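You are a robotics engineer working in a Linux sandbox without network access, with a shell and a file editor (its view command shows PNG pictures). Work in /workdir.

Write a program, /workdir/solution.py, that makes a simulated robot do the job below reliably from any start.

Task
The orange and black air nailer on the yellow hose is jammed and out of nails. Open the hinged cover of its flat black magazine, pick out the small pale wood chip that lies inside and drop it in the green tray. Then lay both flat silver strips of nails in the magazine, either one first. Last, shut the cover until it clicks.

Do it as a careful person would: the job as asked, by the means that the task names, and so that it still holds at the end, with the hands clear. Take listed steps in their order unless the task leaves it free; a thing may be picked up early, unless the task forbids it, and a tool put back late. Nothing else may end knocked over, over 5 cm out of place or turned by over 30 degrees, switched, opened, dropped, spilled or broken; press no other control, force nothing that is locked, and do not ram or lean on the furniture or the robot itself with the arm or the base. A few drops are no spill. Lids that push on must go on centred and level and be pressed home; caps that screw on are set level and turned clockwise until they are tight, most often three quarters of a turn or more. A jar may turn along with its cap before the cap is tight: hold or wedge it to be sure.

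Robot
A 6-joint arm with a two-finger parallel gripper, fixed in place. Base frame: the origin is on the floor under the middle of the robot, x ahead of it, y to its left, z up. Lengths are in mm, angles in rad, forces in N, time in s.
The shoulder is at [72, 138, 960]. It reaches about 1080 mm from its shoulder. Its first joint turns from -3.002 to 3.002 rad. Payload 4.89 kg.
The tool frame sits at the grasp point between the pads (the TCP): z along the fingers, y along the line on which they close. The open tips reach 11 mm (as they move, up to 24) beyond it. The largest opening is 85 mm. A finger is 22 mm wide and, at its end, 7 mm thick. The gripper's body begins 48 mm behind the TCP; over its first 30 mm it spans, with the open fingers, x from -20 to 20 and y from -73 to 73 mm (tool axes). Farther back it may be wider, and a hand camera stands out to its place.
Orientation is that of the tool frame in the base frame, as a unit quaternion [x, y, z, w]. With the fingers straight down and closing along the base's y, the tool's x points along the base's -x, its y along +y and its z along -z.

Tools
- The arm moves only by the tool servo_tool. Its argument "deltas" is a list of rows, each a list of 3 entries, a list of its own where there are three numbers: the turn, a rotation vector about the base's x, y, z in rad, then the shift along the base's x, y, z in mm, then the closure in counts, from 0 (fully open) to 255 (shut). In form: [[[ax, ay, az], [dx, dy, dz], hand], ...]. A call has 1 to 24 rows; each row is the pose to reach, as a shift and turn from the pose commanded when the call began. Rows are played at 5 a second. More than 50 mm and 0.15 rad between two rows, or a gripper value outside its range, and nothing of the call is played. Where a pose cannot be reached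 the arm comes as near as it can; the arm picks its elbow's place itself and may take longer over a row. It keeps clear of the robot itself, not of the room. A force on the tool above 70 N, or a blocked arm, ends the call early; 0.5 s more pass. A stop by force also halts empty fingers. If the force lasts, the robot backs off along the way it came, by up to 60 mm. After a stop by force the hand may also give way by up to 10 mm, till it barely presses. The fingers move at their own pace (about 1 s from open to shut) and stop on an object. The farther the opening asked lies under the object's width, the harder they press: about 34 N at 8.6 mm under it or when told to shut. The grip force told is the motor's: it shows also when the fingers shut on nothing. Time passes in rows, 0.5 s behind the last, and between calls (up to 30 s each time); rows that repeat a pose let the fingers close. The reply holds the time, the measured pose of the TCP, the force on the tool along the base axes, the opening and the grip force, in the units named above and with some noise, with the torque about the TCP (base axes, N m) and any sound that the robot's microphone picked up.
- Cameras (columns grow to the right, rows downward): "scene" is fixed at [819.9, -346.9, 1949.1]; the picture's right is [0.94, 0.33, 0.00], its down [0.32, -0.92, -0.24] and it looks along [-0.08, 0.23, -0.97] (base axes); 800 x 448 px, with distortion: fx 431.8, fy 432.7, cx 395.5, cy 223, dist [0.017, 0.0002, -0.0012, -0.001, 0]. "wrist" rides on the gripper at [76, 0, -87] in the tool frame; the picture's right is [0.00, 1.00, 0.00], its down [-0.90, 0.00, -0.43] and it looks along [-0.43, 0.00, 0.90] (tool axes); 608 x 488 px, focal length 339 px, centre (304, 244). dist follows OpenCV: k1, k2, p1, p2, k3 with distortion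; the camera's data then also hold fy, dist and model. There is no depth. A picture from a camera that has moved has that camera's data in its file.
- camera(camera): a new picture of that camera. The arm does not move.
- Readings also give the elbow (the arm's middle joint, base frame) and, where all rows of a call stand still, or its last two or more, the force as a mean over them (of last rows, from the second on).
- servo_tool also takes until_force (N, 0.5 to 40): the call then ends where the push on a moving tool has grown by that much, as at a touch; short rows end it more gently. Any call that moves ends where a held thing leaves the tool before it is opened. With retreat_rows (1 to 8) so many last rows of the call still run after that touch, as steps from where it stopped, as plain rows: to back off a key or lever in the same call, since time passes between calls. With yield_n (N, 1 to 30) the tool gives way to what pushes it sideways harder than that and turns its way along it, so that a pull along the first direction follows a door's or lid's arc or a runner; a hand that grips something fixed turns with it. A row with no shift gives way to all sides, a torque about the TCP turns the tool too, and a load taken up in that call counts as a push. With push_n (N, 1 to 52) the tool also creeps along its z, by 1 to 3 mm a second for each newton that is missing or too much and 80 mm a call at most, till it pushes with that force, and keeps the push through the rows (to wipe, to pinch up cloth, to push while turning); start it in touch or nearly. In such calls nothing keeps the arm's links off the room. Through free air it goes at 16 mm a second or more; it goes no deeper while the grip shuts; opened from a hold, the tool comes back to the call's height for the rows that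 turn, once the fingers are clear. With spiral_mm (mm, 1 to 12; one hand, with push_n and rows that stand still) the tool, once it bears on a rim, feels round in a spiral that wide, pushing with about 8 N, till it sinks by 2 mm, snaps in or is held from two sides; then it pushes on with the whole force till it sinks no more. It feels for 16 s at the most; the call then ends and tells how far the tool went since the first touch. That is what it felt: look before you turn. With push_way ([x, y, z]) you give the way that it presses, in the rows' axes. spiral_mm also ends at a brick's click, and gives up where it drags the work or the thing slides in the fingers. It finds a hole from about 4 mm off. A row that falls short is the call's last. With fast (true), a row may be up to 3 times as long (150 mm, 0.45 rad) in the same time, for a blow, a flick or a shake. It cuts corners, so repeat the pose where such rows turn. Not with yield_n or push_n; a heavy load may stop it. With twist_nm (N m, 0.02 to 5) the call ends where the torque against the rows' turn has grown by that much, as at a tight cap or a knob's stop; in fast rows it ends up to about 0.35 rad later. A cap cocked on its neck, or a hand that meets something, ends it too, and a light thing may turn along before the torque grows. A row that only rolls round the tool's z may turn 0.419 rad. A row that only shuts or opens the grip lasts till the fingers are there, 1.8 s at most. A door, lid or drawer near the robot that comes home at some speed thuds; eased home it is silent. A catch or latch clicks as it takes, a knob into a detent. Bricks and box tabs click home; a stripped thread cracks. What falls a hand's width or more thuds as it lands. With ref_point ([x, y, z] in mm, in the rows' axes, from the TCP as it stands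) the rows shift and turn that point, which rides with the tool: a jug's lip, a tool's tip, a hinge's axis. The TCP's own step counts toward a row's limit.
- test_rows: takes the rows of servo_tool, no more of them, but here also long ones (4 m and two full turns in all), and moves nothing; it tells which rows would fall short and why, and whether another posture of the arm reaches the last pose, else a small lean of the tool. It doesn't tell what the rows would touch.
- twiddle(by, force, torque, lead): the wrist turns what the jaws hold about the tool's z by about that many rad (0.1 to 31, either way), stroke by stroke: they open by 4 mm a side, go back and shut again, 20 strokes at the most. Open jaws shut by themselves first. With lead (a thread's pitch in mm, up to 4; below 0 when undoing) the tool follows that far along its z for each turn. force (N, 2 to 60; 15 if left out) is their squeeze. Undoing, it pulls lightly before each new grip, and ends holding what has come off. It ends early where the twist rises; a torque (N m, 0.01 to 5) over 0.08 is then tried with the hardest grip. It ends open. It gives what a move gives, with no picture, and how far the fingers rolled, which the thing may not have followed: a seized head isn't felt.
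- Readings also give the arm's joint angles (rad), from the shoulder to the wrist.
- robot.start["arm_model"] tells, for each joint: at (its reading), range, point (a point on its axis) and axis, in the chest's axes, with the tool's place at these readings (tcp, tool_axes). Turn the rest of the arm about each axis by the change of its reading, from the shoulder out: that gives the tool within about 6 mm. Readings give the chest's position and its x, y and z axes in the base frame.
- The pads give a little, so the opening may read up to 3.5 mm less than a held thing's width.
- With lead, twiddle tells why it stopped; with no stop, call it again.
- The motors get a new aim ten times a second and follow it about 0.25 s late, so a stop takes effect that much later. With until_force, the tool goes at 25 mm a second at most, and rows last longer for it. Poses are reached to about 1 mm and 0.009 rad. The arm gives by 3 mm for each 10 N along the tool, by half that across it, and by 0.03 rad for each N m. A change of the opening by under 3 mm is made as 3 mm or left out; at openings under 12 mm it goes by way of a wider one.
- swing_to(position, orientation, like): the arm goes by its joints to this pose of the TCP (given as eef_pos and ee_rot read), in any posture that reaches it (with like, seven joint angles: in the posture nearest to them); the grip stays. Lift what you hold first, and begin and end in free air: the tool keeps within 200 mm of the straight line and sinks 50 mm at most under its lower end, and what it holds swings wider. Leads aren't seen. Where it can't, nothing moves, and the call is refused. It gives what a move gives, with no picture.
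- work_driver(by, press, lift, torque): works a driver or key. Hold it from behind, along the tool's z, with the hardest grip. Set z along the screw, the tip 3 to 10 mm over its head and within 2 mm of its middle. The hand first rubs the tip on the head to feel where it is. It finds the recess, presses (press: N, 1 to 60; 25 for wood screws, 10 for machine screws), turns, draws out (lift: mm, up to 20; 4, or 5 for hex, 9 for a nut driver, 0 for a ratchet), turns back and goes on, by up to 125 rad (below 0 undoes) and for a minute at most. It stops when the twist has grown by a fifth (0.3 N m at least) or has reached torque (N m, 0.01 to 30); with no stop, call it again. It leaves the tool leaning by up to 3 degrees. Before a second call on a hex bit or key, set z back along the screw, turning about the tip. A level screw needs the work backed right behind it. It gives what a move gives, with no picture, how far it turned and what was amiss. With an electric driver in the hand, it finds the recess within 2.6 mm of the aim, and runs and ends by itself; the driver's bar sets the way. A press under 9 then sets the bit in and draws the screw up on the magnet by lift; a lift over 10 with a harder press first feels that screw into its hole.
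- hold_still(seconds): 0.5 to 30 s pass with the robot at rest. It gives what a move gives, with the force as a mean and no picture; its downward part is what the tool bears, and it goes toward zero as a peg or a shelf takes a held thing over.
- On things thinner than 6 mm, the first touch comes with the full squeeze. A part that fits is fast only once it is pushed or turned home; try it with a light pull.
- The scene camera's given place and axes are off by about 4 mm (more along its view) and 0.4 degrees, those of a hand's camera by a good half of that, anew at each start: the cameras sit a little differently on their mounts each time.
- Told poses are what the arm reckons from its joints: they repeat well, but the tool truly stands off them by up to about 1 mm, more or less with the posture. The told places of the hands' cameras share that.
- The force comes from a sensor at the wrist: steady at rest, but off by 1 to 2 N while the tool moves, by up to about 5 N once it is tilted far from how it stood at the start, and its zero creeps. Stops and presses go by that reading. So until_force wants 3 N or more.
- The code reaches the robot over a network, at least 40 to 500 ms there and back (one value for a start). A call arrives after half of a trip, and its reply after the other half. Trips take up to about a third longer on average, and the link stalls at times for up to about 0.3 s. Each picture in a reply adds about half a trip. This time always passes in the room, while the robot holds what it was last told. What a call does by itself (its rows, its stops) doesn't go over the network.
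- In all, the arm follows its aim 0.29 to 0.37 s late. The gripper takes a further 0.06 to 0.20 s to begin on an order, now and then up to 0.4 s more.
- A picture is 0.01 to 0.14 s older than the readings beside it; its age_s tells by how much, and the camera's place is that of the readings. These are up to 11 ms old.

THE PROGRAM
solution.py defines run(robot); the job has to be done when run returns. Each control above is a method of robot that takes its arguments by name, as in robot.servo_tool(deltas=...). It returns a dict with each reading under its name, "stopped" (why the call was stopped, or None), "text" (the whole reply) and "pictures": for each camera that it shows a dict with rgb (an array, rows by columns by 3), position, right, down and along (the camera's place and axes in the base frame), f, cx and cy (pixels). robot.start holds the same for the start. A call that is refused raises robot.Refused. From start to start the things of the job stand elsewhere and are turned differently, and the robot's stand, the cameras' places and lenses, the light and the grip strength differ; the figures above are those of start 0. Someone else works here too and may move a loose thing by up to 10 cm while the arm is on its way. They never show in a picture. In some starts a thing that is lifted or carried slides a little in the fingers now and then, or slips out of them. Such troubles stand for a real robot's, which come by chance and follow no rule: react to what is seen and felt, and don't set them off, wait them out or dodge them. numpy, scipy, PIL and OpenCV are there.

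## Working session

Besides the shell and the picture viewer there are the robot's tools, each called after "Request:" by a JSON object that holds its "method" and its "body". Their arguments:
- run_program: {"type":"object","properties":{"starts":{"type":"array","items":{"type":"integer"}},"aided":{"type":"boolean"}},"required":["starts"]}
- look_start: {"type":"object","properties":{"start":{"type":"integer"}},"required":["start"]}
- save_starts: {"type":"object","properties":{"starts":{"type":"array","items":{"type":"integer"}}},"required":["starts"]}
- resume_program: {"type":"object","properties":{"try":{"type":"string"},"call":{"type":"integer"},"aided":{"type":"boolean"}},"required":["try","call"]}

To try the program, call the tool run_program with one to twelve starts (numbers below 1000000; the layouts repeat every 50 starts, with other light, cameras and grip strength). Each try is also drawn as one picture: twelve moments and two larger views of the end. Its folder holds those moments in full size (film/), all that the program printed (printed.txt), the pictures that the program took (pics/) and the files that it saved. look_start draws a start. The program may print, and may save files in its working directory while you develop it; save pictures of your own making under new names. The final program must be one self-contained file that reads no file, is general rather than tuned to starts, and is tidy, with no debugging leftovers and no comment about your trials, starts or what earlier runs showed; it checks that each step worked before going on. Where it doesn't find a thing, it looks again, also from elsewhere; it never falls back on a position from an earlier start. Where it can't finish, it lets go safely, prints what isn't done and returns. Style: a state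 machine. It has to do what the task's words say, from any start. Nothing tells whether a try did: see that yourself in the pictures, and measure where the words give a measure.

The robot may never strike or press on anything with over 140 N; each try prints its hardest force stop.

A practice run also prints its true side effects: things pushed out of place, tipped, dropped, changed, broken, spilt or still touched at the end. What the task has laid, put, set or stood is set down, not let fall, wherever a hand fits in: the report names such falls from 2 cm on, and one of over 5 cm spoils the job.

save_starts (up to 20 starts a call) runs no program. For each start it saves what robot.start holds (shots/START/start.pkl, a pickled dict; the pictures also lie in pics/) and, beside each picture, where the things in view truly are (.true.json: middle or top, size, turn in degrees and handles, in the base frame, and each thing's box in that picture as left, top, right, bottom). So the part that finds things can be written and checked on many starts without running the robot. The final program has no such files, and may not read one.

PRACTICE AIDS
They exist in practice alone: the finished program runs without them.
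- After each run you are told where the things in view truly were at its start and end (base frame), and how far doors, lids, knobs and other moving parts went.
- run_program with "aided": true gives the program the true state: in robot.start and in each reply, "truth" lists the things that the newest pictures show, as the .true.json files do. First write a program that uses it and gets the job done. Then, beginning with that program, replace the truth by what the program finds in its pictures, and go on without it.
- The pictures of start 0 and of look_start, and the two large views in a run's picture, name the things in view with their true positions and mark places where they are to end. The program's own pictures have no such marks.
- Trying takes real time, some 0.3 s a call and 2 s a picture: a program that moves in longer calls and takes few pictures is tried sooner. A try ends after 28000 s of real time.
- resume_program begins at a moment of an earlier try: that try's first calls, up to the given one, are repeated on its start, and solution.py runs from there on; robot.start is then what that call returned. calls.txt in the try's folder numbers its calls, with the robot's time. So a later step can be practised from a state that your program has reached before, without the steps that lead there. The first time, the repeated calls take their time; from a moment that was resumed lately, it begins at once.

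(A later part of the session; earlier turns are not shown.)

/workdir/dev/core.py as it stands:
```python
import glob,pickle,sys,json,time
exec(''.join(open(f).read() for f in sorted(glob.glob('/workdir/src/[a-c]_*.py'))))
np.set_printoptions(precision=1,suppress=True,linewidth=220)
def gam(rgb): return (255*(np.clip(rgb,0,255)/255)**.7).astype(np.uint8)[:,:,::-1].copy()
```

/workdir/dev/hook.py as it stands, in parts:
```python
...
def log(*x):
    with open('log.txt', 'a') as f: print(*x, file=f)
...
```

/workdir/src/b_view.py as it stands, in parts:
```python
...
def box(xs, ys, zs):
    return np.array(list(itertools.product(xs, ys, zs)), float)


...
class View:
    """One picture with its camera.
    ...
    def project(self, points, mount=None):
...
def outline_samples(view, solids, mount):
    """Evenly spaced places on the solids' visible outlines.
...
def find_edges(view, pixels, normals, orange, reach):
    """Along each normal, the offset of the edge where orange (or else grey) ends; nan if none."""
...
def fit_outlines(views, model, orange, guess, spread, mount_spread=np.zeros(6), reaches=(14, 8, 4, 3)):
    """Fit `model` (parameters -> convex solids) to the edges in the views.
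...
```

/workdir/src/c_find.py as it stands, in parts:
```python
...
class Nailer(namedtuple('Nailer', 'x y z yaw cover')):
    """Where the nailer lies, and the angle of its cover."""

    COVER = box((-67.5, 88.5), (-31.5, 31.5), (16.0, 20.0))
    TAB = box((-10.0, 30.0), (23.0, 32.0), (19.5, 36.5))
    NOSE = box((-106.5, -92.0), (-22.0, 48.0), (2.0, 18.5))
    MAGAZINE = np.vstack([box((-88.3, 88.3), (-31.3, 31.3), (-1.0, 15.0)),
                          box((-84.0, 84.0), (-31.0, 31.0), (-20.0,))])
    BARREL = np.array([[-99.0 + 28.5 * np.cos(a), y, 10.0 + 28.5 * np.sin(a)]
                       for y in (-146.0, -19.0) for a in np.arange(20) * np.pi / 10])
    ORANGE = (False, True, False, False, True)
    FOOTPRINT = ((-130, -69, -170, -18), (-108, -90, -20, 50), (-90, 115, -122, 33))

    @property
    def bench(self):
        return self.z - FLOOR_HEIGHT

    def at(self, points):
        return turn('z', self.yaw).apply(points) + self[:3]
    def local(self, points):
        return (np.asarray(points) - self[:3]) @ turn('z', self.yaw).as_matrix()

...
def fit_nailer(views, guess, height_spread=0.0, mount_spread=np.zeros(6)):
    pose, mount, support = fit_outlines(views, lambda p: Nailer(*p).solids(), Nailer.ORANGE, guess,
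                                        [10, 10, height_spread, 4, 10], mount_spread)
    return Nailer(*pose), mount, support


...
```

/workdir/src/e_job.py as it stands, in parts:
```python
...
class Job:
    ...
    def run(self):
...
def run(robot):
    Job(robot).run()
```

Request:
{"method": "run_program", "body": {"starts": [52,56,57,64,67,79], "aided": true}}

```text
start 52: the program ran to its end; ended at 175 s after 97 calls; force stops 0; side effects: none; picture: runs/015_start52/film.png
truly, at the start (base frame, mm): nailer magazine cover middle [881.0, -194.0, 918.0], turned to -0.0 degrees (shut 0.0, open 95.0); sorting tray middle [1077.0, 48.0, 897.0], turned 160.0 degrees; brad strip middle [677.0, -207.0, 881.0], turned 128.0 degrees; nailer magazine top [870.0, -198.0, 900.0], turned 90.0 degrees; brad strip middle [700.0, -455.0, 881.0], turned -90.0 degrees; nailing block middle [730.0, 0.0, 899.0], turned -10.0 degrees; spare charger middle [780.0, 220.0, 905.0], turned -94.0 degrees
truly, at the end (base frame, mm): nailer magazine cover middle [881.0, -234.0, 954.0], turned to 95.0 degrees (shut 0.0, open 95.0); wood chip middle [1065.0, 56.0, 885.0], turned -147.0 degrees; sorting tray middle [1072.0, 55.0, 897.0], turned 157.0 degrees; brad strip middle [677.0, -207.0, 881.0], turned 128.0 degrees; nailer magazine top [870.0, -198.0, 900.0], turned 90.0 degrees; brad strip middle [700.0, -455.0, 881.0], turned -90.0 degrees; brad nailer trigger middle [820.0, -258.0, 910.0], slid to -0.0 (shut 0.0, open 6.0); brad nailer middle [853.0, -254.0, 909.0], turned 90.0 degrees; blow gun trigger middle [940.0, -475.0, 892.0], slid to -0.0 (shut 0.0, open 8.0); blow gun middle [961.0, -435.0, 892.0], turned 75.0 degrees; walnut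 panel middle [1130.0, -200.0, 889.0], turned 0.0 degrees; spare charger middle [780.0, 220.0, 905.0], turned -94.0 degrees
truly, parts that move: nailer magazine cover turns from 0 (shut) to 95 (open) degrees: -0 at the start, -0 to 95 on the way, 95 at the end; brad nailer trigger slides from 0 (shut) to 6 (open) mm: -0 at the start, -0 to -0 on the way, -0 at the end; blow gun trigger slides from 0 (shut) to 8 (open) mm: -0 at the start, -0 to -0 on the way, -0 at the end
Not done: the chip is not in the tray; 0 of 2 strips are laid; the cover is not clicked shut on them

start 56: the program ran to its end; ended at 227 s after 126 calls; force stops 0; side effects: brad strip was let fall 2 cm into its place; picture: runs/015_start56/film.png
truly, at the start (base frame, mm): nailer magazine cover middle [581.0, -294.0, 918.0], turned to -0.0 degrees (shut 0.0, open 95.0); sorting tray middle [852.0, -75.0, 897.0], turned 72.0 degrees; brad strip middle [374.0, -384.0, 881.0], turned 113.0 degrees; nailer magazine top [570.0, -298.0, 900.0], turned 90.0 degrees; brad strip middle [477.0, -590.0, 881.0], turned 92.0 degrees; brad nailer trigger middle [520.0, -358.0, 910.0], slid to -0.0 (shut 0.0, open 6.0); brad nailer middle [553.0, -354.0, 909.0], turned 90.0 degrees; blow gun middle [661.0, -535.0, 892.0], turned 75.0 degrees; blow gun trigger middle [641.0, -575.0, 892.0], slid to -0.0 (shut 0.0, open 8.0)
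truly, at the end (base frame, mm): nailer magazine cover middle [582.0, -293.0, 918.0], turned to -0.0 degrees (shut 0.0, open 95.0); wood chip middle [831.0, -76.0, 885.0], turned -159.0 degrees; sorting tray middle [852.0, -75.0, 897.0], turned 72.0 degrees; nailer magazine top [571.0, -296.0, 900.0], turned 90.0 degrees; brad nailer trigger middle [521.0, -357.0, 910.0], slid to -0.0 (shut 0.0, open 6.0); brad nailer middle [554.0, -352.0, 909.0], turned 90.0 degrees; nailing block middle [430.0, -100.0, 899.0], turned -10.0 degrees; walnut panel middle [830.0, -300.0, 889.0], turned 0.0 degrees; blow gun middle [661.0, -535.0, 892.0], turned 75.0 degrees
truly, parts that move: nailer magazine cover turns from 0 (shut) to 95 (open) degrees: -0 at the start, -0 to 92.4 on the way, -0 at the end; brad nailer trigger slides from 0 (shut) to 6 (open) mm: -0 at the start, -0 to -0 on the way, -0 at the end; blow gun trigger slides from 0 (shut) to 8 (open) mm: -0 at the start, -0 to -0 on the way, -0 at the end
Done.

start 57: the program ran to its end; ended at 96 s after 54 calls; force stops 0; side effects: none; picture: runs/015_start57/film.png
truly, at the start (base frame, mm): nailer magazine cover middle [581.0, -394.0, 918.0], turned to -0.0 degrees (shut 0.0, open 95.0); sorting tray middle [825.0, -175.0, 897.0], turned -144.0 degrees; brad strip middle [440.0, -615.0, 881.0], turned 91.0 degrees; nailer magazine top [570.0, -398.0, 900.0], turned 90.0 degrees; brad strip middle [364.0, -534.0, 881.0], turned -15.0 degrees; brad nailer trigger middle [520.0, -458.0, 910.0], slid to -0.0 (shut 0.0, open 6.0); brad nailer middle [553.0, -454.0, 909.0], turned 90.0 degrees
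truly, at the end (base frame, mm): nailer magazine cover middle [581.0, -394.0, 918.0], turned to -0.0 degrees (shut 0.0, open 95.0); sorting tray middle [825.0, -175.0, 897.0], turned -144.0 degrees; brad strip middle [440.0, -615.0, 881.0], turned 91.0 degrees; nailer magazine top [570.0, -398.0, 900.0], turned 90.0 degrees; brad strip middle [364.0, -534.0, 881.0], turned -15.0 degrees; brad nailer trigger middle [520.0, -458.0, 910.0], slid to -0.0 (shut 0.0, open 6.0); brad nailer middle [553.0, -454.0, 909.0], turned 90.0 degrees; nailing block middle [430.0, -200.0, 899.0], turned -10.0 degrees; walnut panel middle [830.0, -400.0, 889.0], turned 0.0 degrees; blow gun trigger middle [641.0, -675.0, 892.0], slid to -0.0 (shut 0.0, open 8.0); blow gun middle [661.0, -635.0, 892.0], turned 75.0 degrees; spare charger middle [480.0, 20.0, 905.0], turned -94.0 degrees
truly, parts that move: nailer magazine cover turns from 0 (shut) to 95 (open) degrees: -0 at the start, -0 to -0 on the way, -0 at the end; brad nailer trigger slides from 0 (shut) to 6 (open) mm: -0 at the start, -0 to -0 on the way, -0 at the end; blow gun trigger slides from 0 (shut) to 8 (open) mm: -0 at the start, -0 to -0 on the way, -0 at the end
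Not done: the chip is not in the tray; 0 of 2 strips are laid; the cover is not clicked shut on them

start 64: the program ran to its end; ended at 243 s after 133 calls; force stops 0; side effects: none; picture: runs/015_start64/film.png
truly, at the start (base frame, mm): nailer magazine cover middle [831.0, -194.0, 918.0], turned to -0.0 degrees (shut 0.0, open 95.0); sorting tray middle [985.0, 36.0, 897.0], turned -172.0 degrees; brad strip middle [600.0, -186.0, 881.0], turned -12.0 degrees; nailer magazine top [820.0, -198.0, 900.0], turned 90.0 degrees; brad strip middle [771.0, -458.0, 881.0], turned -168.0 degrees; spare charger middle [730.0, 220.0, 905.0], turned -94.0 degrees; nailing block middle [680.0, 0.0, 899.0], turned -10.0 degrees
truly, at the end (base frame, mm): nailer magazine cover middle [831.0, -193.0, 918.0], turned to -0.0 degrees (shut 0.0, open 95.0); wood chip middle [971.0, 27.0, 885.0], turned 39.0 degrees; sorting tray middle [985.0, 36.0, 897.0], turned -172.0 degrees; nailer magazine top [820.0, -197.0, 900.0], turned 90.0 degrees; brad nailer trigger middle [771.0, -258.0, 910.0], slid to -0.0 (shut 0.0, open 6.0); brad nailer middle [804.0, -253.0, 909.0], turned 90.0 degrees; nailing block middle [680.0, 0.0, 899.0], turned -10.0 degrees; blow gun trigger middle [890.0, -475.0, 892.0], slid to -0.0 (shut 0.0, open 8.0); walnut panel middle [1080.0, -200.0, 889.0], turned 0.0 degrees; blow gun middle [911.0, -435.0, 892.0], turned 75.0 degrees
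truly, parts that move: nailer magazine cover turns from 0 (shut) to 95 (open) degrees: -0 at the start, -0 to 93.2 on the way, -0 at the end; brad nailer trigger slides from 0 (shut) to 6 (open) mm: -0 at the start, -0 to -0 on the way, -0 at the end; blow gun trigger slides from 0 (shut) to 8 (open) mm: -0 at the start, -0 to -0 on the way, -0 at the end
Done.

start 67: the program ran to its end; ended at 167 s after 86 calls; force stops 0; side effects: brad strip was let fall 2 cm into its place; picture: runs/015_start67/film.png
truly, at the start (base frame, mm): nailer magazine cover middle [831.0, -194.0, 918.0], turned to -0.0 degrees (shut 0.0, open 95.0); sorting tray middle [998.0, 9.0, 897.0], turned 74.0 degrees; brad strip middle [594.0, -583.0, 881.0], turned -178.0 degrees; nailer magazine top [820.0, -198.0, 900.0], turned 90.0 degrees; brad strip middle [610.0, -314.0, 881.0], turned 154.0 degrees; brad nailer trigger middle [770.0, -258.0, 910.0], slid to -0.0 (shut 0.0, open 6.0); brad nailer middle [803.0, -254.0, 909.0], turned 90.0 degrees
truly, at the end (base frame, mm): nailer magazine cover middle [832.0, -231.0, 954.0], turned to 93.1 degrees (shut 0.0, open 95.0); wood chip middle [977.0, 13.0, 885.0], turned -147.0 degrees; sorting tray middle [998.0, 9.0, 897.0], turned 74.0 degrees; nailer magazine top [820.0, -196.0, 900.0], turned 90.0 degrees; brad strip middle [819.0, -201.0, 901.0], turned 90.0 degrees; blow gun middle [911.0, -435.0, 892.0], turned 75.0 degrees; blow gun trigger middle [890.0, -475.0, 892.0], slid to -0.0 (shut 0.0, open 8.0); brad nailer trigger middle [771.0, -257.0, 910.0], slid to -0.0 (shut 0.0, open 6.0); brad nailer middle [804.0, -253.0, 909.0], turned 90.0 degrees; wax tin middle [1060.0, -319.0, 1520.0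], turned -94.0 degrees
truly, parts that move: nailer magazine cover turns from 0 (shut) to 95 (open) degrees: -0 at the start, -0 to 93.1 on the way, 93.1 at the end; brad nailer trigger slides from 0 (shut) to 6 (open) mm: -0 at the start, -0 to -0 on the way, -0 at the end; blow gun trigger slides from 0 (shut) to 8 (open) mm: -0 at the start, -0 to -0 on the way, -0 at the end
Not done: 1 of 2 strips are laid; the cover is not clicked shut on them

start 79: the program ran to its end; ended at 210 s after 116 calls; force stops 0; side effects: none; picture: runs/015_start79/film.png
truly, at the start (base frame, mm): nailer magazine cover middle [831.0, -94.0, 918.0], turned to -0.0 degrees (shut 0.0, open 95.0); sorting tray middle [946.0, 126.0, 897.0], turned 12.0 degrees; brad strip middle [699.0, -307.0, 881.0], turned -108.0 degrees; nailer magazine top [820.0, -98.0, 900.0], turned 90.0 degrees; brad strip middle [650.0, -355.0, 881.0], turned -90.0 degrees
truly, at the end (base frame, mm): nailer magazine cover middle [831.0, -93.0, 918.0], turned to -0.0 degrees (shut 0.0, open 95.0); wood chip middle [932.0, 122.0, 885.0], turned -142.0 degrees; sorting tray middle [946.0, 126.0, 897.0], turned 12.0 degrees; nailer magazine top [820.0, -97.0, 900.0], turned 90.0 degrees; brad nailer trigger middle [770.0, -158.0, 910.0], slid to -0.0 (shut 0.0, open 6.0); brad nailer middle [803.0, -153.0, 909.0], turned 90.0 degrees; nailing block middle [680.0, 100.0, 899.0], turned -10.0 degrees; blow gun trigger middle [891.0, -375.0, 892.0], slid to -0.0 (shut 0.0, open 8.0); blow gun middle [911.0, -335.0, 892.0], turned 75.0 degrees; walnut panel middle [1080.0, -100.0, 889.0], turned 0.0 degrees
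truly, parts that move: nailer magazine cover turns from 0 (shut) to 95 (open) degrees: -0 at the start, -0 to 94 on the way, -0 at the end; brad nailer trigger slides from 0 (shut) to 6 (open) mm: -0 at the start, -0 to -0 on the way, -0 at the end; blow gun trigger slides from 0 (shut) to 8 (open) mm: -0 at the start, -0 to -0 on the way, -0 at the end
Done.
```

```bash
cd /workdir; cat > lg.sh <<'EOF'
#!/bin/bash
# lg.sh run from-pattern nlines [keep-pattern]
sed -E 's/: the force on the tool changed.{0,22}/ FORCE/; s/stopped in row/stop/' runs/$1/log.txt | awk -v p="$2" '$0~p{f=1} f' | head -${3:-30} | python3 -c "
import sys,re
keep='${4:-M cov}'.split()
for l in sys.stdin:
    l=l.rstrip()
    for k in ('M','cov','chip','strip','tray'):
        if k not in keep: l=re.sub(r' '+k+(r'-?[\d.]+' if k=='cov' else r'\[[^\]]*\]@\S*'),'',l)
    print(re.sub(r' +',' ',l)[:190])"
EOF
chmod +x lg.sh; ./lg.sh 015_start52 "STATE drop_chip" 34 "chip tray"; echo; grep -E "STATE|track|CAL" runs/015_start57/log.txt | head -14; echo;  ./lg.sh 015_start67 "STATE check_strips" 40 "strip" | grep -v "#" | tail -22; for r in 56 67; do grep -A9 "STATE lay_strip" runs/015_start$r/log.txt | grep -E "track|force on" | cut -c1-75; done
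```

```text
STATE drop_chip
 PIC 11 scene chip[871, -198, 934]@-90/0 tray[1077, 48, 897]@160/0
 find_tray [1083.4 51.6 878. ]@160.0
 #35 t79 [-0. 68.9 39.9] yaw-90 F [-0.1 0.2 -0.3] w 8.0 g 28.6 chip[871, -128, 939]@-90/0 tray[1077, 48, 897]@160/0
 #36 t82 [199.3 245.9 39.3] yaw-144 F [ 1.1 -0.3 0.5] w 8.0 g 28.4 chip[1068, 50, 939]@-144/30 tray[1077, 48, 897]@160/0
 PIC 12 wrist chip[1068, 50, 938]@-144/30 tray[1077, 48, 897]@160/0
 find_tray [1083.4 47.6 878. ]@160.0
 #38 t85 [198.9 245.4 9.1] yaw-144 F [ 1.2 -0.1 0.7] w 8.0 g 29.0 chip[1068, 50, 908]@-143/30 tray[1077, 48, 897]@160/0
 #39 t88 [199.8 246.1 -7.1] yaw-144 F [ 1.3 -0.5 2.5] w 8.0 g 29.1 chip[1069, 51, 892]@-143/31 tray[1077, 48, 897]@160/0
 #40 t90 [199.5 246.3 -5.1] yaw-143 F [1.6 0.4 5.6] w 28.0 g 0.2 chip[1066, 56, 885]@-147/0 tray[1072, 55, 897]@157/0
 #41 t92 [198.8 245.4 36.9] yaw-143 F [1.5 0.2 0.9] w 28.0 g 0.0 chip[1065, 56, 885]@-147/0 tray[1072, 55, 897]@157/0
 PIC 13 wrist chip[1065, 56, 885]@-147/0 tray[1072, 55, 897]@157/0
 find_chip None
 #43 t94 [184. 244.4 62.5] yaw-143 F [1.1 0.1 0.3] w 28.0 g 0.0
 #44 t96 [183.8 244.5 109.9] yaw-143 F [1.1 0. 0.5] w 28.0 g 0.1
STATE pick_chip
 #45 t99 [ 0.3 10.2 115.6] yaw-89 F [0.3 0.6 0.5] w 31.2 g 0.2
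 PIC 14 wrist tray[1072, 55, 897]@157/0
 track_nailer N[ 871.2 -196.5 898. 0.5 95.9]
 find_chip [ 796.2 -200.5 898. ]@96.0
 #47 t102 [-75.4 -3.6 35. ] yaw-84 F [0.3 0.2 0.2] w 22.1 g 0.1
 PIC 15 wrist tray[1072, 55, 897]@157/0
 find_chip None
STATE pick_chip
 #49 t104 [-75.3 -3.5 109.3] yaw-84 F [ 0.3 0.2 -0.3] w 22.1 g 0.0
 #50 t106 [ 0.5 9.5 115.6] yaw-89 F [ 0.4 -0.2 0.3] w 30.1 g 0.1
 PIC 16 wrist tray[1072, 55, 897]@157/0
 track_nailer N[ 871.4 -196.5 898. 0.5 96.2]
 find_chip [ 796.4 -200.5 898. ]@96.0
 #52 t109 [-75.2 -2.8 34.6] yaw-84 F [0. 0.3 0.3] w 22.1 g 0.0
 PIC 17 wrist tray[1072, 55, 897]@157/0
 find_chip [ 792.4 -197.5 898. ]@102.0
 #54 t111 [-70.3 -0.6 13.7] yaw-84 F [-2.7 0.5 14.4] w 22.7 g 2.0
 #55 t113 [-70.4 -0.6 13.9] yaw-84 F [0. 0. 3.7] w 22.4 g 0.2 stop 3 FORCE

STATE locate_nailer
      track_nailer N[ 568.2 -396.2  906.5   -0.5   -1.2]
      track_nailer N[ 570.8 -394.5  906.5   -0.2    0.7]
      track_nailer N[ 568.  -395.8  906.5   -0.5   -0.4]
      track_nailer N[ 568.8 -398.7  906.5   -0.5   -0.9]
     CAL N[ 569.9 -396.8  906.8   -0.2   -0.6] [-1.41, 1.59, 0.84, 0.06, -0.13, 0.24] [0.9800000190734863, 0.9700000286102295, 1.0499999523162842]
STATE open_cover
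      track_nailer N[ 572.1 -387.7  906.8    0.2   -0.2]
      track_nailer N[ 570.2 -396.8  906.8   -0.4   -0. ]
STATE open_cover
      track_nailer N[ 572.  -388.   906.8    0.2   -0. ]
      track_nailer N[ 570.3 -397.3  906.8    0.1   -0.2]
STATE open_cover
      track_nailer N[ 572.1 -388.1  906.8    0.2    0. ]

STATE check_strips
 PIC 21 wrist strip[594, -583, 881]@-178/0 strip[819, -201, 901]@90/0
 track_nailer N[ 820.8 -196.2 904.8 0.8 94. ]
 PIC 22 wrist strip[594, -583, 881]@-178/0 strip[819, -201, 901]@90/0
 track_nailer N[ 820.6 -195.8 904.8 0.6 93.5]
STATE choose_strip
 PIC 23 wrist strip[594, -583, 881]@-178/0 strip[819, -201, 901]@90/0
 track_nailer N[ 819.1 -197.3 904.8 0.4 93.7]
 find_strips []
 PIC 24 wrist strip[594, -583, 881]@-178/0 strip[819, -201, 901]@90/0
 track_nailer N[ 820.9 -195.4 904.8 0.5 93.3]
 find_strips []
 PIC 25 wrist strip[594, -583, 881]@-178/0 strip[819, -201, 901]@90/0
 track_nailer None
 find_strips []
 PIC 26 wrist strip[594, -583, 881]@-178/0 strip[819, -201, 901]@90/0
 track_nailer N[ 820.7 -196.5 904.8 0.5 91.6]
 find_strips []
 PIC 27 wrist strip[594, -583, 881]@-178/0 strip[819, -201, 901]@90/0
 track_nailer None
 find_strips []
      track_nailer N[ 571.  -292.   904.4    0.4   93.6]
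  #77 t136 [-33.6  -5.6  12.8] yaw0 F [-1.6 -1.5  0.9] w 31.8 g 26.7 stoppe
      track_nailer N[ 570.7 -291.6  904.4    0.5   93.7]
  #108 t195 [-33.8  -4.8  13.6] yaw0 F [-1.  -1.5  1.3] w 31.8 g 25.8 stopp
      track_nailer N[ 820.5 -193.6  904.8    0.7   94.7]
  #67 t130 [-33.4  -5.1  13. ] yaw1 F [0.5 0.1 0.3] w 32.0 g 18.6 stopped i
```

```bash
cd /workdir; cat > dev/data.py <<'EOF'
exec(open('/workdir/dev/core.py').read())
def load(run):
    out=[]
    for f in sorted(glob.glob(f'/workdir/runs/{run}/v*.pkl'),key=lambda f:int(f.split('/v')[-1][:-4])):
        d=pickle.load(open(f,'rb')); d['id']=run[4:].replace('start','')+':'+f.split('/v')[-1][:-4]; T={}
        for t in d['truth'] or []: T.setdefault(t['name'],[]).append(t)
        d['T']=T
        d['N']=np.array([*T['nailer magazine'][0]['top'],T['nailer magazine'][0]['yaw']-90,T['nailer magazine cover'][0]['now']]) if 'nailer magazine' in T and 'nailer magazine cover' in T else None
        out.append(d)
    return out
def view(d,mount=None,gains=None):
    if d['cam']=='scene': return View(d['pic'])
    return View(d['pic'],d['mount'] if mount is None else mount,d['gains'] if gains is None else gains,d['opening'])
def runs(*pats): return sorted(r.split('/')[-1] for p in pats for r in glob.glob('/workdir/runs/'+p))
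EOF
cat > dev/cal2.py <<'EOF'
exec(open('dev/data.py').read())
np.set_printoptions(precision=2)
from scipy import sparse
from scipy.sparse.linalg import spsolve
d0=np.array([-67.5,88.5,-31.5,31.5,16,20, -10,30,23,32,36.5, -106.5,-92,48,2,18.5, -88.3,88.3,31.3,-1,15, -99,10,28.5,-19,-146, -84,84,31,-20, -32,18],float)
def drum(x,z,r,ys): return np.array([[x+r*np.cos(a),y,z+r*np.sin(a)] for y in ys for a in np.arange(20)*np.pi/10])
def rz(a): a=np.radians(a); return np.array([[np.cos(a),-np.sin(a),0],[np.sin(a),np.cos(a),0],[0,0,1]])
def rx(a): a=np.radians(a); return np.array([[1,0,0],[0,np.cos(a),-np.sin(a)],[0,np.sin(a),np.cos(a)]])
def solids(p,d):
    H=np.array([0,-32,18.]);sw=lambda v:H+(v-H)@rx(p[4]).T
    S=[sw(box(d[0:2],d[2:4],d[4:6])),sw(box(d[6:8],d[8:10],(d[5]-.5,d[10]))),box(d[11:13],(-22,d[13]),d[14:16]),np.vstack([box(d[16:18],(-d[18],d[18]),d[19:21]),box(d[26:28],(-d[28],d[28]),(d[29],))]),drum(d[21],d[22],d[23],d[24:26])]
    return [s@rz(p[3]).T+p[:3] for s in S]
OR=np.array(Nailer.ORANGE)
def proj(v,P,m):
    px=v.project(P,m[:6]); c=np.array([304,244.]); r=(px-c)/338.6
    return c+(px-c)*(1+m[6]/100+m[7]/100*(r**2).sum(1,keepdims=True))
R=runs(*sys.argv[1:]); G=[]
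for k,r in enumerate(R):
    for d in load(r)[:24]:
        if d['cam']=='wrist' and d['N'] is not None and np.hypot(*(d['tip']-d['N'][:3])[:2])<110 and d['state'] in('locate_nailer','open_cover','pick_chip','lay_strip','check_strips') and sum(g[0]==k and g[3]==d['state'] for g in G)<4: G.append((k,view(d,np.zeros(6)),d['N'],d['state']))
nd=len(d0); x0=np.concatenate([d0]+[np.zeros(8)]*len(R)+[g[2] for g in G]); sp=np.concatenate([[2]*nd]+[[2,2,2,.3,.3,.3,1,2]]*len(R)+[[.4,.4,.3,.3,.1]]*len(G)); x=x0.copy()
for reach in (10,6,4,3,3,3):
    Hs=np.diag(sp**-2.); b=sp**-2.*(x-x0); allm=[]
    for i,(k,v,_,_) in enumerate(G):
        idx=np.r_[0:nd,nd+8*k:nd+8*k+8,nd+8*len(R)+5*i:nd+8*len(R)+5*i+5]; y=x[idx]
        S=solids(y[-5:],y[:nd]); w,n,o=outline_samples(v,S,y[nd:nd+6]); px=proj(v,w@np.vstack(S),y[nd:nd+8]); e=find_edges(v,px,n,OR[o],reach); ok=np.isfinite(e)
        w,n,g=w[ok],n[ok],((px*n).sum(1)+e)[ok]
        r=lambda y:(proj(v,w@np.vstack(solids(y[-5:],y[:nd])),y[nd:nd+8])*n).sum(1)-g
        m=r(y); J=np.array([(r(y+.01*u)-m)/.01 for u in np.eye(len(y))]); W=.3*J/(1+(m/(reach/4))**2)
        Hs[np.ix_(idx,idx)]+=W@J.T; b[idx]+=W@m; allm.append(m)
    x-=np.linalg.solve(Hs,b); m=np.concatenate(allm); print(reach,len(m),np.median(abs(m)).round(2),np.mean(abs(m)<1.5).round(2))
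print(x[:nd-2]); print(x[nd:nd+8*len(R)].reshape(-1,8)); dv=(x-x0)[nd+8*len(R):].reshape(-1,5); print(dv.mean(0),dv.std(0))
pickle.dump({r:x[nd+8*k:nd+8*k+8] for k,r in enumerate(R)},open('dev/mounts.pkl','wb'))
EOF
time python dev/cal2.py "014*" "015*"
```

```text
10 20330 3.21 0.26
6 20464 1.04 0.63
4 19895 0.6 0.78
3 19766 0.47 0.86
3 20104 0.42 0.88
3 20352 0.38 0.9
[ -67.8    89.19  -32.01   31.9    15.39   18.76  -10.16   29.33   23.84   32.33   35.26 -107.23  -92.55   49.33    3.88   18.43  -88.03   89.28   32.42   -4.53   13.81 -100.26   10.28   28.09  -17.79 -145.34  -86.24
   86.24   32.79  -18.39]
[[-0.92 -0.85 -0.76  0.09 -0.17  0.11 -0.67 -0.79]
 [-0.35 -0.16 -2.1  -0.04  0.04 -0.15 -0.18 -0.81]
 [ 3.05  1.45  4.47  0.12  0.08 -0.11  0.18 -0.38]
 [-0.63 -1.89  5.82  0.    0.12 -0.01  0.14 -0.36]
 [ 1.77  2.45  3.18  0.18  0.27 -0.04 -0.72 -0.4 ]
 [ 0.89 -1.87  3.7  -0.28  0.27 -0.16 -0.28 -0.17]
 [-1.47  2.2  -1.27  0.14  0.2  -0.05 -0.68 -0.69]]
[-0.    0.12 -0.05  0.03  0.01] [0.55 0.53 0.21 0.14 0.03]
real	0m10.842s
user	0m19.061s
sys	0m0.651s
```

```bash
cd /workdir; sed -i 's/\[\[2,2,2,.3,.3,.3,1,2\]\]/[[2,2,4,.3,.3,.3,.001,.001]]/; s/for reach in (10,6,4,3,3,3)/for reach in (12,8,6,4,4,3,3,3,3,3)/' dev/cal2.py; python dev/cal2.py "014*" "015*" | tail -11
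```

```text
3 20547 0.32 0.92
[ -67.69   88.86  -31.86   31.86   15.23   18.59  -10.15   29.23   23.88   32.19   35.18 -107.04  -92.29   49.56    3.5    17.85  -87.14   88.89   32.42   -1.01   13.88  -99.99    9.87   27.98  -17.54 -144.77  -87.91
   87.48   32.76  -18.56]
[[-0.73 -0.59 -1.68  0.   -0.12  0.08 -0.   -0.  ]
 [-0.22  0.08 -2.09 -0.16  0.06 -0.17  0.   -0.  ]
 [ 3.35  1.82  5.82  0.07  0.15 -0.13 -0.   -0.  ]
 [-0.56 -1.88  6.84 -0.03  0.13 -0.03 -0.   -0.  ]
 [ 1.8   2.46  2.43  0.17  0.27 -0.06 -0.   -0.  ]
 [ 1.1  -2.02  4.01 -0.28  0.31 -0.15 -0.   -0.  ]
 [-1.37  2.39 -2.18  0.08  0.21 -0.07 -0.   -0.  ]]
[-0.    0.1  -0.05  0.05  0.01] [0.56 0.56 0.2  0.13 0.03]
```

```bash
cd /workdir; python - <<'EOF'
s=open('src/c_find.py').read()
a=s.index('    COVER = box'); b=s.index('    ORANGE =')
s=s[:a]+'''    COVER = box((-67.7, 88.9), (-31.9, 31.9), (15.2, 18.6))
    TAB = box((-10.2, 29.3), (23.9, 32.2), (18.1, 35.2))
    NOSE = box((-107.0, -92.3), (-22.0, 49.6), (3.5, 17.9))
    MAGAZINE = box((-87.3, 88.7), (-32.4, 32.4), (-19.0, 13.9))
    BARREL = np.array([[-100.0 + 28.0 * np.cos(a), y, 10.0 + 28.0 * np.sin(a)]
                       for y in (-144.8, -17.5) for a in np.arange(20) * np.pi / 10])
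'''+s[b:]
open('src/c_find.py','w').write(s)
EOF
cat > dev/evalcal.py <<'EOF'
exec(open('dev/data.py').read())
true=pickle.load(open('dev/mounts.pkl','rb'))
E={}
for r in runs(*sys.argv[1:]):
    D=load(r); W=[d for d in D if d['cam']=='wrist']; V=[view(d,np.zeros(6),1.0) for d in W[:5]]
    n=Nailer(*W[1]['nailer'])
    for it in range(2):
        for v in V: v.mount=np.zeros(6)
        p,m,s=fit_outlines(V,lambda p:Nailer(*p).solids(),Nailer.ORANGE,n,[10,10,10,4,0.5],[2,2,4,.3,.3,.3],reaches=(20,14,10,8,6,4,3,3)); n=Nailer(*p)
        if it==0: print(r,p-W[1]['N'],m-true.get(r,np.zeros(6))[:6],round(s,2))
        break
    for d in W[5:]:
        if d['N'] is None or d['state'] not in('open_cover','pick_chip','lay_strip','check_strips','shut_cover'): continue
        v=view(d,m); k,_,s=fit_nailer([v],Nailer(d['N'][0]+2,d['N'][1]-2,n.z,0,d['N'][4]))
        t=n.local(d['tip']); key=(d['state'],round(t[1]/15)*15,round(t[2]/20)*20)
        E.setdefault(key,[]).append([*(np.array(k)-d['N']),s*10])
for k,e in E.items(): e=np.array(e); print(k,len(e),'mean',e.mean(0),'sd',e.std(0),'min support',e[:,5].min().round(1))
EOF
time python dev/evalcal.py "014*" "015*"
```

```text
014_start53 [-0.5  0.3 -2.4  0.2 -0.2] [-0.3 -1.3  1.9  0.1 -0.1 -0.1] 0.83
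015_start52 [ 0.9  0.4 -0.7  0.4  0.3] [-0.3 -0.9  0.6  0.2 -0.1  0.4] 0.79
015_start56 [ 0.4  0.8 -1.   0.1  0.3] [-0.5 -0.9  0.6  0.2 -0.2  0.1] 0.79
015_start57 [ 0.2  0.9 -0.8  0.1 -0.2] [-0.8 -0.   0.8  0.1 -0.2  0.1] 0.81
015_start64 [ 0.3 -0.6 -0.3  0.2 -0. ] [-1.2 -0.6  0.2  0.2 -0.3  0.2] 0.78
015_start67 [ 0.2 -0.7  0.1  0.   0. ] [-0.8 -0.7 -0.1  0.2 -0.2  0.1] 0.8
015_start79 [-0.8  0.3 -1.3  0.2  0.2] [-0.4 -1.2  0.7  0.2 -0.1  0.2] 0.76
('open_cover', 0, 120) 6 mean [ 0.1  0.3 -0.9  0.4  0.7  6.8] sd [0.6 0.8 0.8 0.3 0.9 0.4] min support 6.2
('open_cover', 30, 120) 7 mean [-0.1  0.2 -1.   0.4  0.5  7.8] sd [0.8 0.6 0.7 0.2 0.5 0.7] min support 6.2
('pick_chip', 15, 120) 14 mean [ 0.8  0.4 -0.8  0.3  0.5  8. ] sd [0.9 0.4 0.5 0.2 0.1 0.2] min support 7.6
('pick_chip', 0, 40) 14 mean [ 0.5  0.3 -0.8  0.2 -5.6  6.8] sd [0.6 1.7 0.5 0.7 8.9 1.1] min support 3.0
('lay_strip', 0, 40) 7 mean [-0.2  0.2 -1.1  0.3  0.9  7.4] sd [0.5 0.7 0.9 0.3 0.2 0.3] min support 6.8
('check_strips', 0, 120) 7 mean [ 0.3 -0.1 -1.1  0.2  0.6  7.7] sd [0.6 0.8 0.9 0.2 0.2 0.3] min support 7.3
('check_strips', 15, 120) 7 mean [ 0.3  0.1 -1.1  0.3  0.8  9. ] sd [0.6 0.7 0.9 0.2 0.1 0.2] min support 8.8
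('shut_cover', 15, 120) 4 mean [-0.1  0.6 -1.3  0.4  0.8  9.3] sd [0.8 0.4 0.7 0.2 0.1 0. ] min support 9.2
('shut_cover', -15, 140) 3 mean [-0.   0.2 -1.2  0.4  1.   7.7] sd [0.5 0.7 0.9 0.2 0.1 0.5] min support 7.1
('open_cover', 15, 100) 1 mean [-0.   0.9 -1.   0.1  0.8  7.3] sd [0. 0. 0. 0. 0. 0.] min support 7.3
('lay_strip', 45, 40) 4 mean [ 0.3  0.3 -0.7  0.5  1.6  6.5] sd [0.4 0.6 0.3 0.1 0.2 0.1] min support 6.4
('open_cover', 45, 120) 9 mean [ 0.4  1.1 -0.8  0.1 -1.2  8.8] sd [0.1 0.2 0.  0.  0.2 0.2] min support 8.4
('open_cover', 60, 60) 8 mean [ 0.   0.8 -0.8  0.1  0.1  7.8] sd [0.1 0.1 0.  0.  0.1 0.2] min support 7.3
('open_cover', 0, 100) 1 mean [-1.3  0.6 -1.3  0.5  1.1  6.5] sd [0. 0. 0. 0. 0. 0.] min support 6.5
('lay_strip', 0, 20) 2 mean [-1.1  0.4 -1.3  0.4  0.5  8.3] sd [0.  0.2 0.  0.1 0.1 0.1] min support 8.2
('check_strips', 0, 100) 2 mean [-0.8 -0.1 -1.3  0.4  0.5  7.5] sd [0.1 0.2 0.  0.  0.1 0. ] min support 7.5
('check_strips', 15, 100) 2 mean [-1.1  0.3 -1.3  0.4  0.7  9.2] sd [0.  0.2 0.  0.  0.  0.1] min support 9.2
('shut_cover', -15, 120) 1 mean [-1.3  0.1 -1.3  0.4  1.   7.7] sd [0. 0. 0. 0. 0. 0.] min support 7.7
real	0m9.922s
user	0m7.952s
sys	0m0.469s
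```

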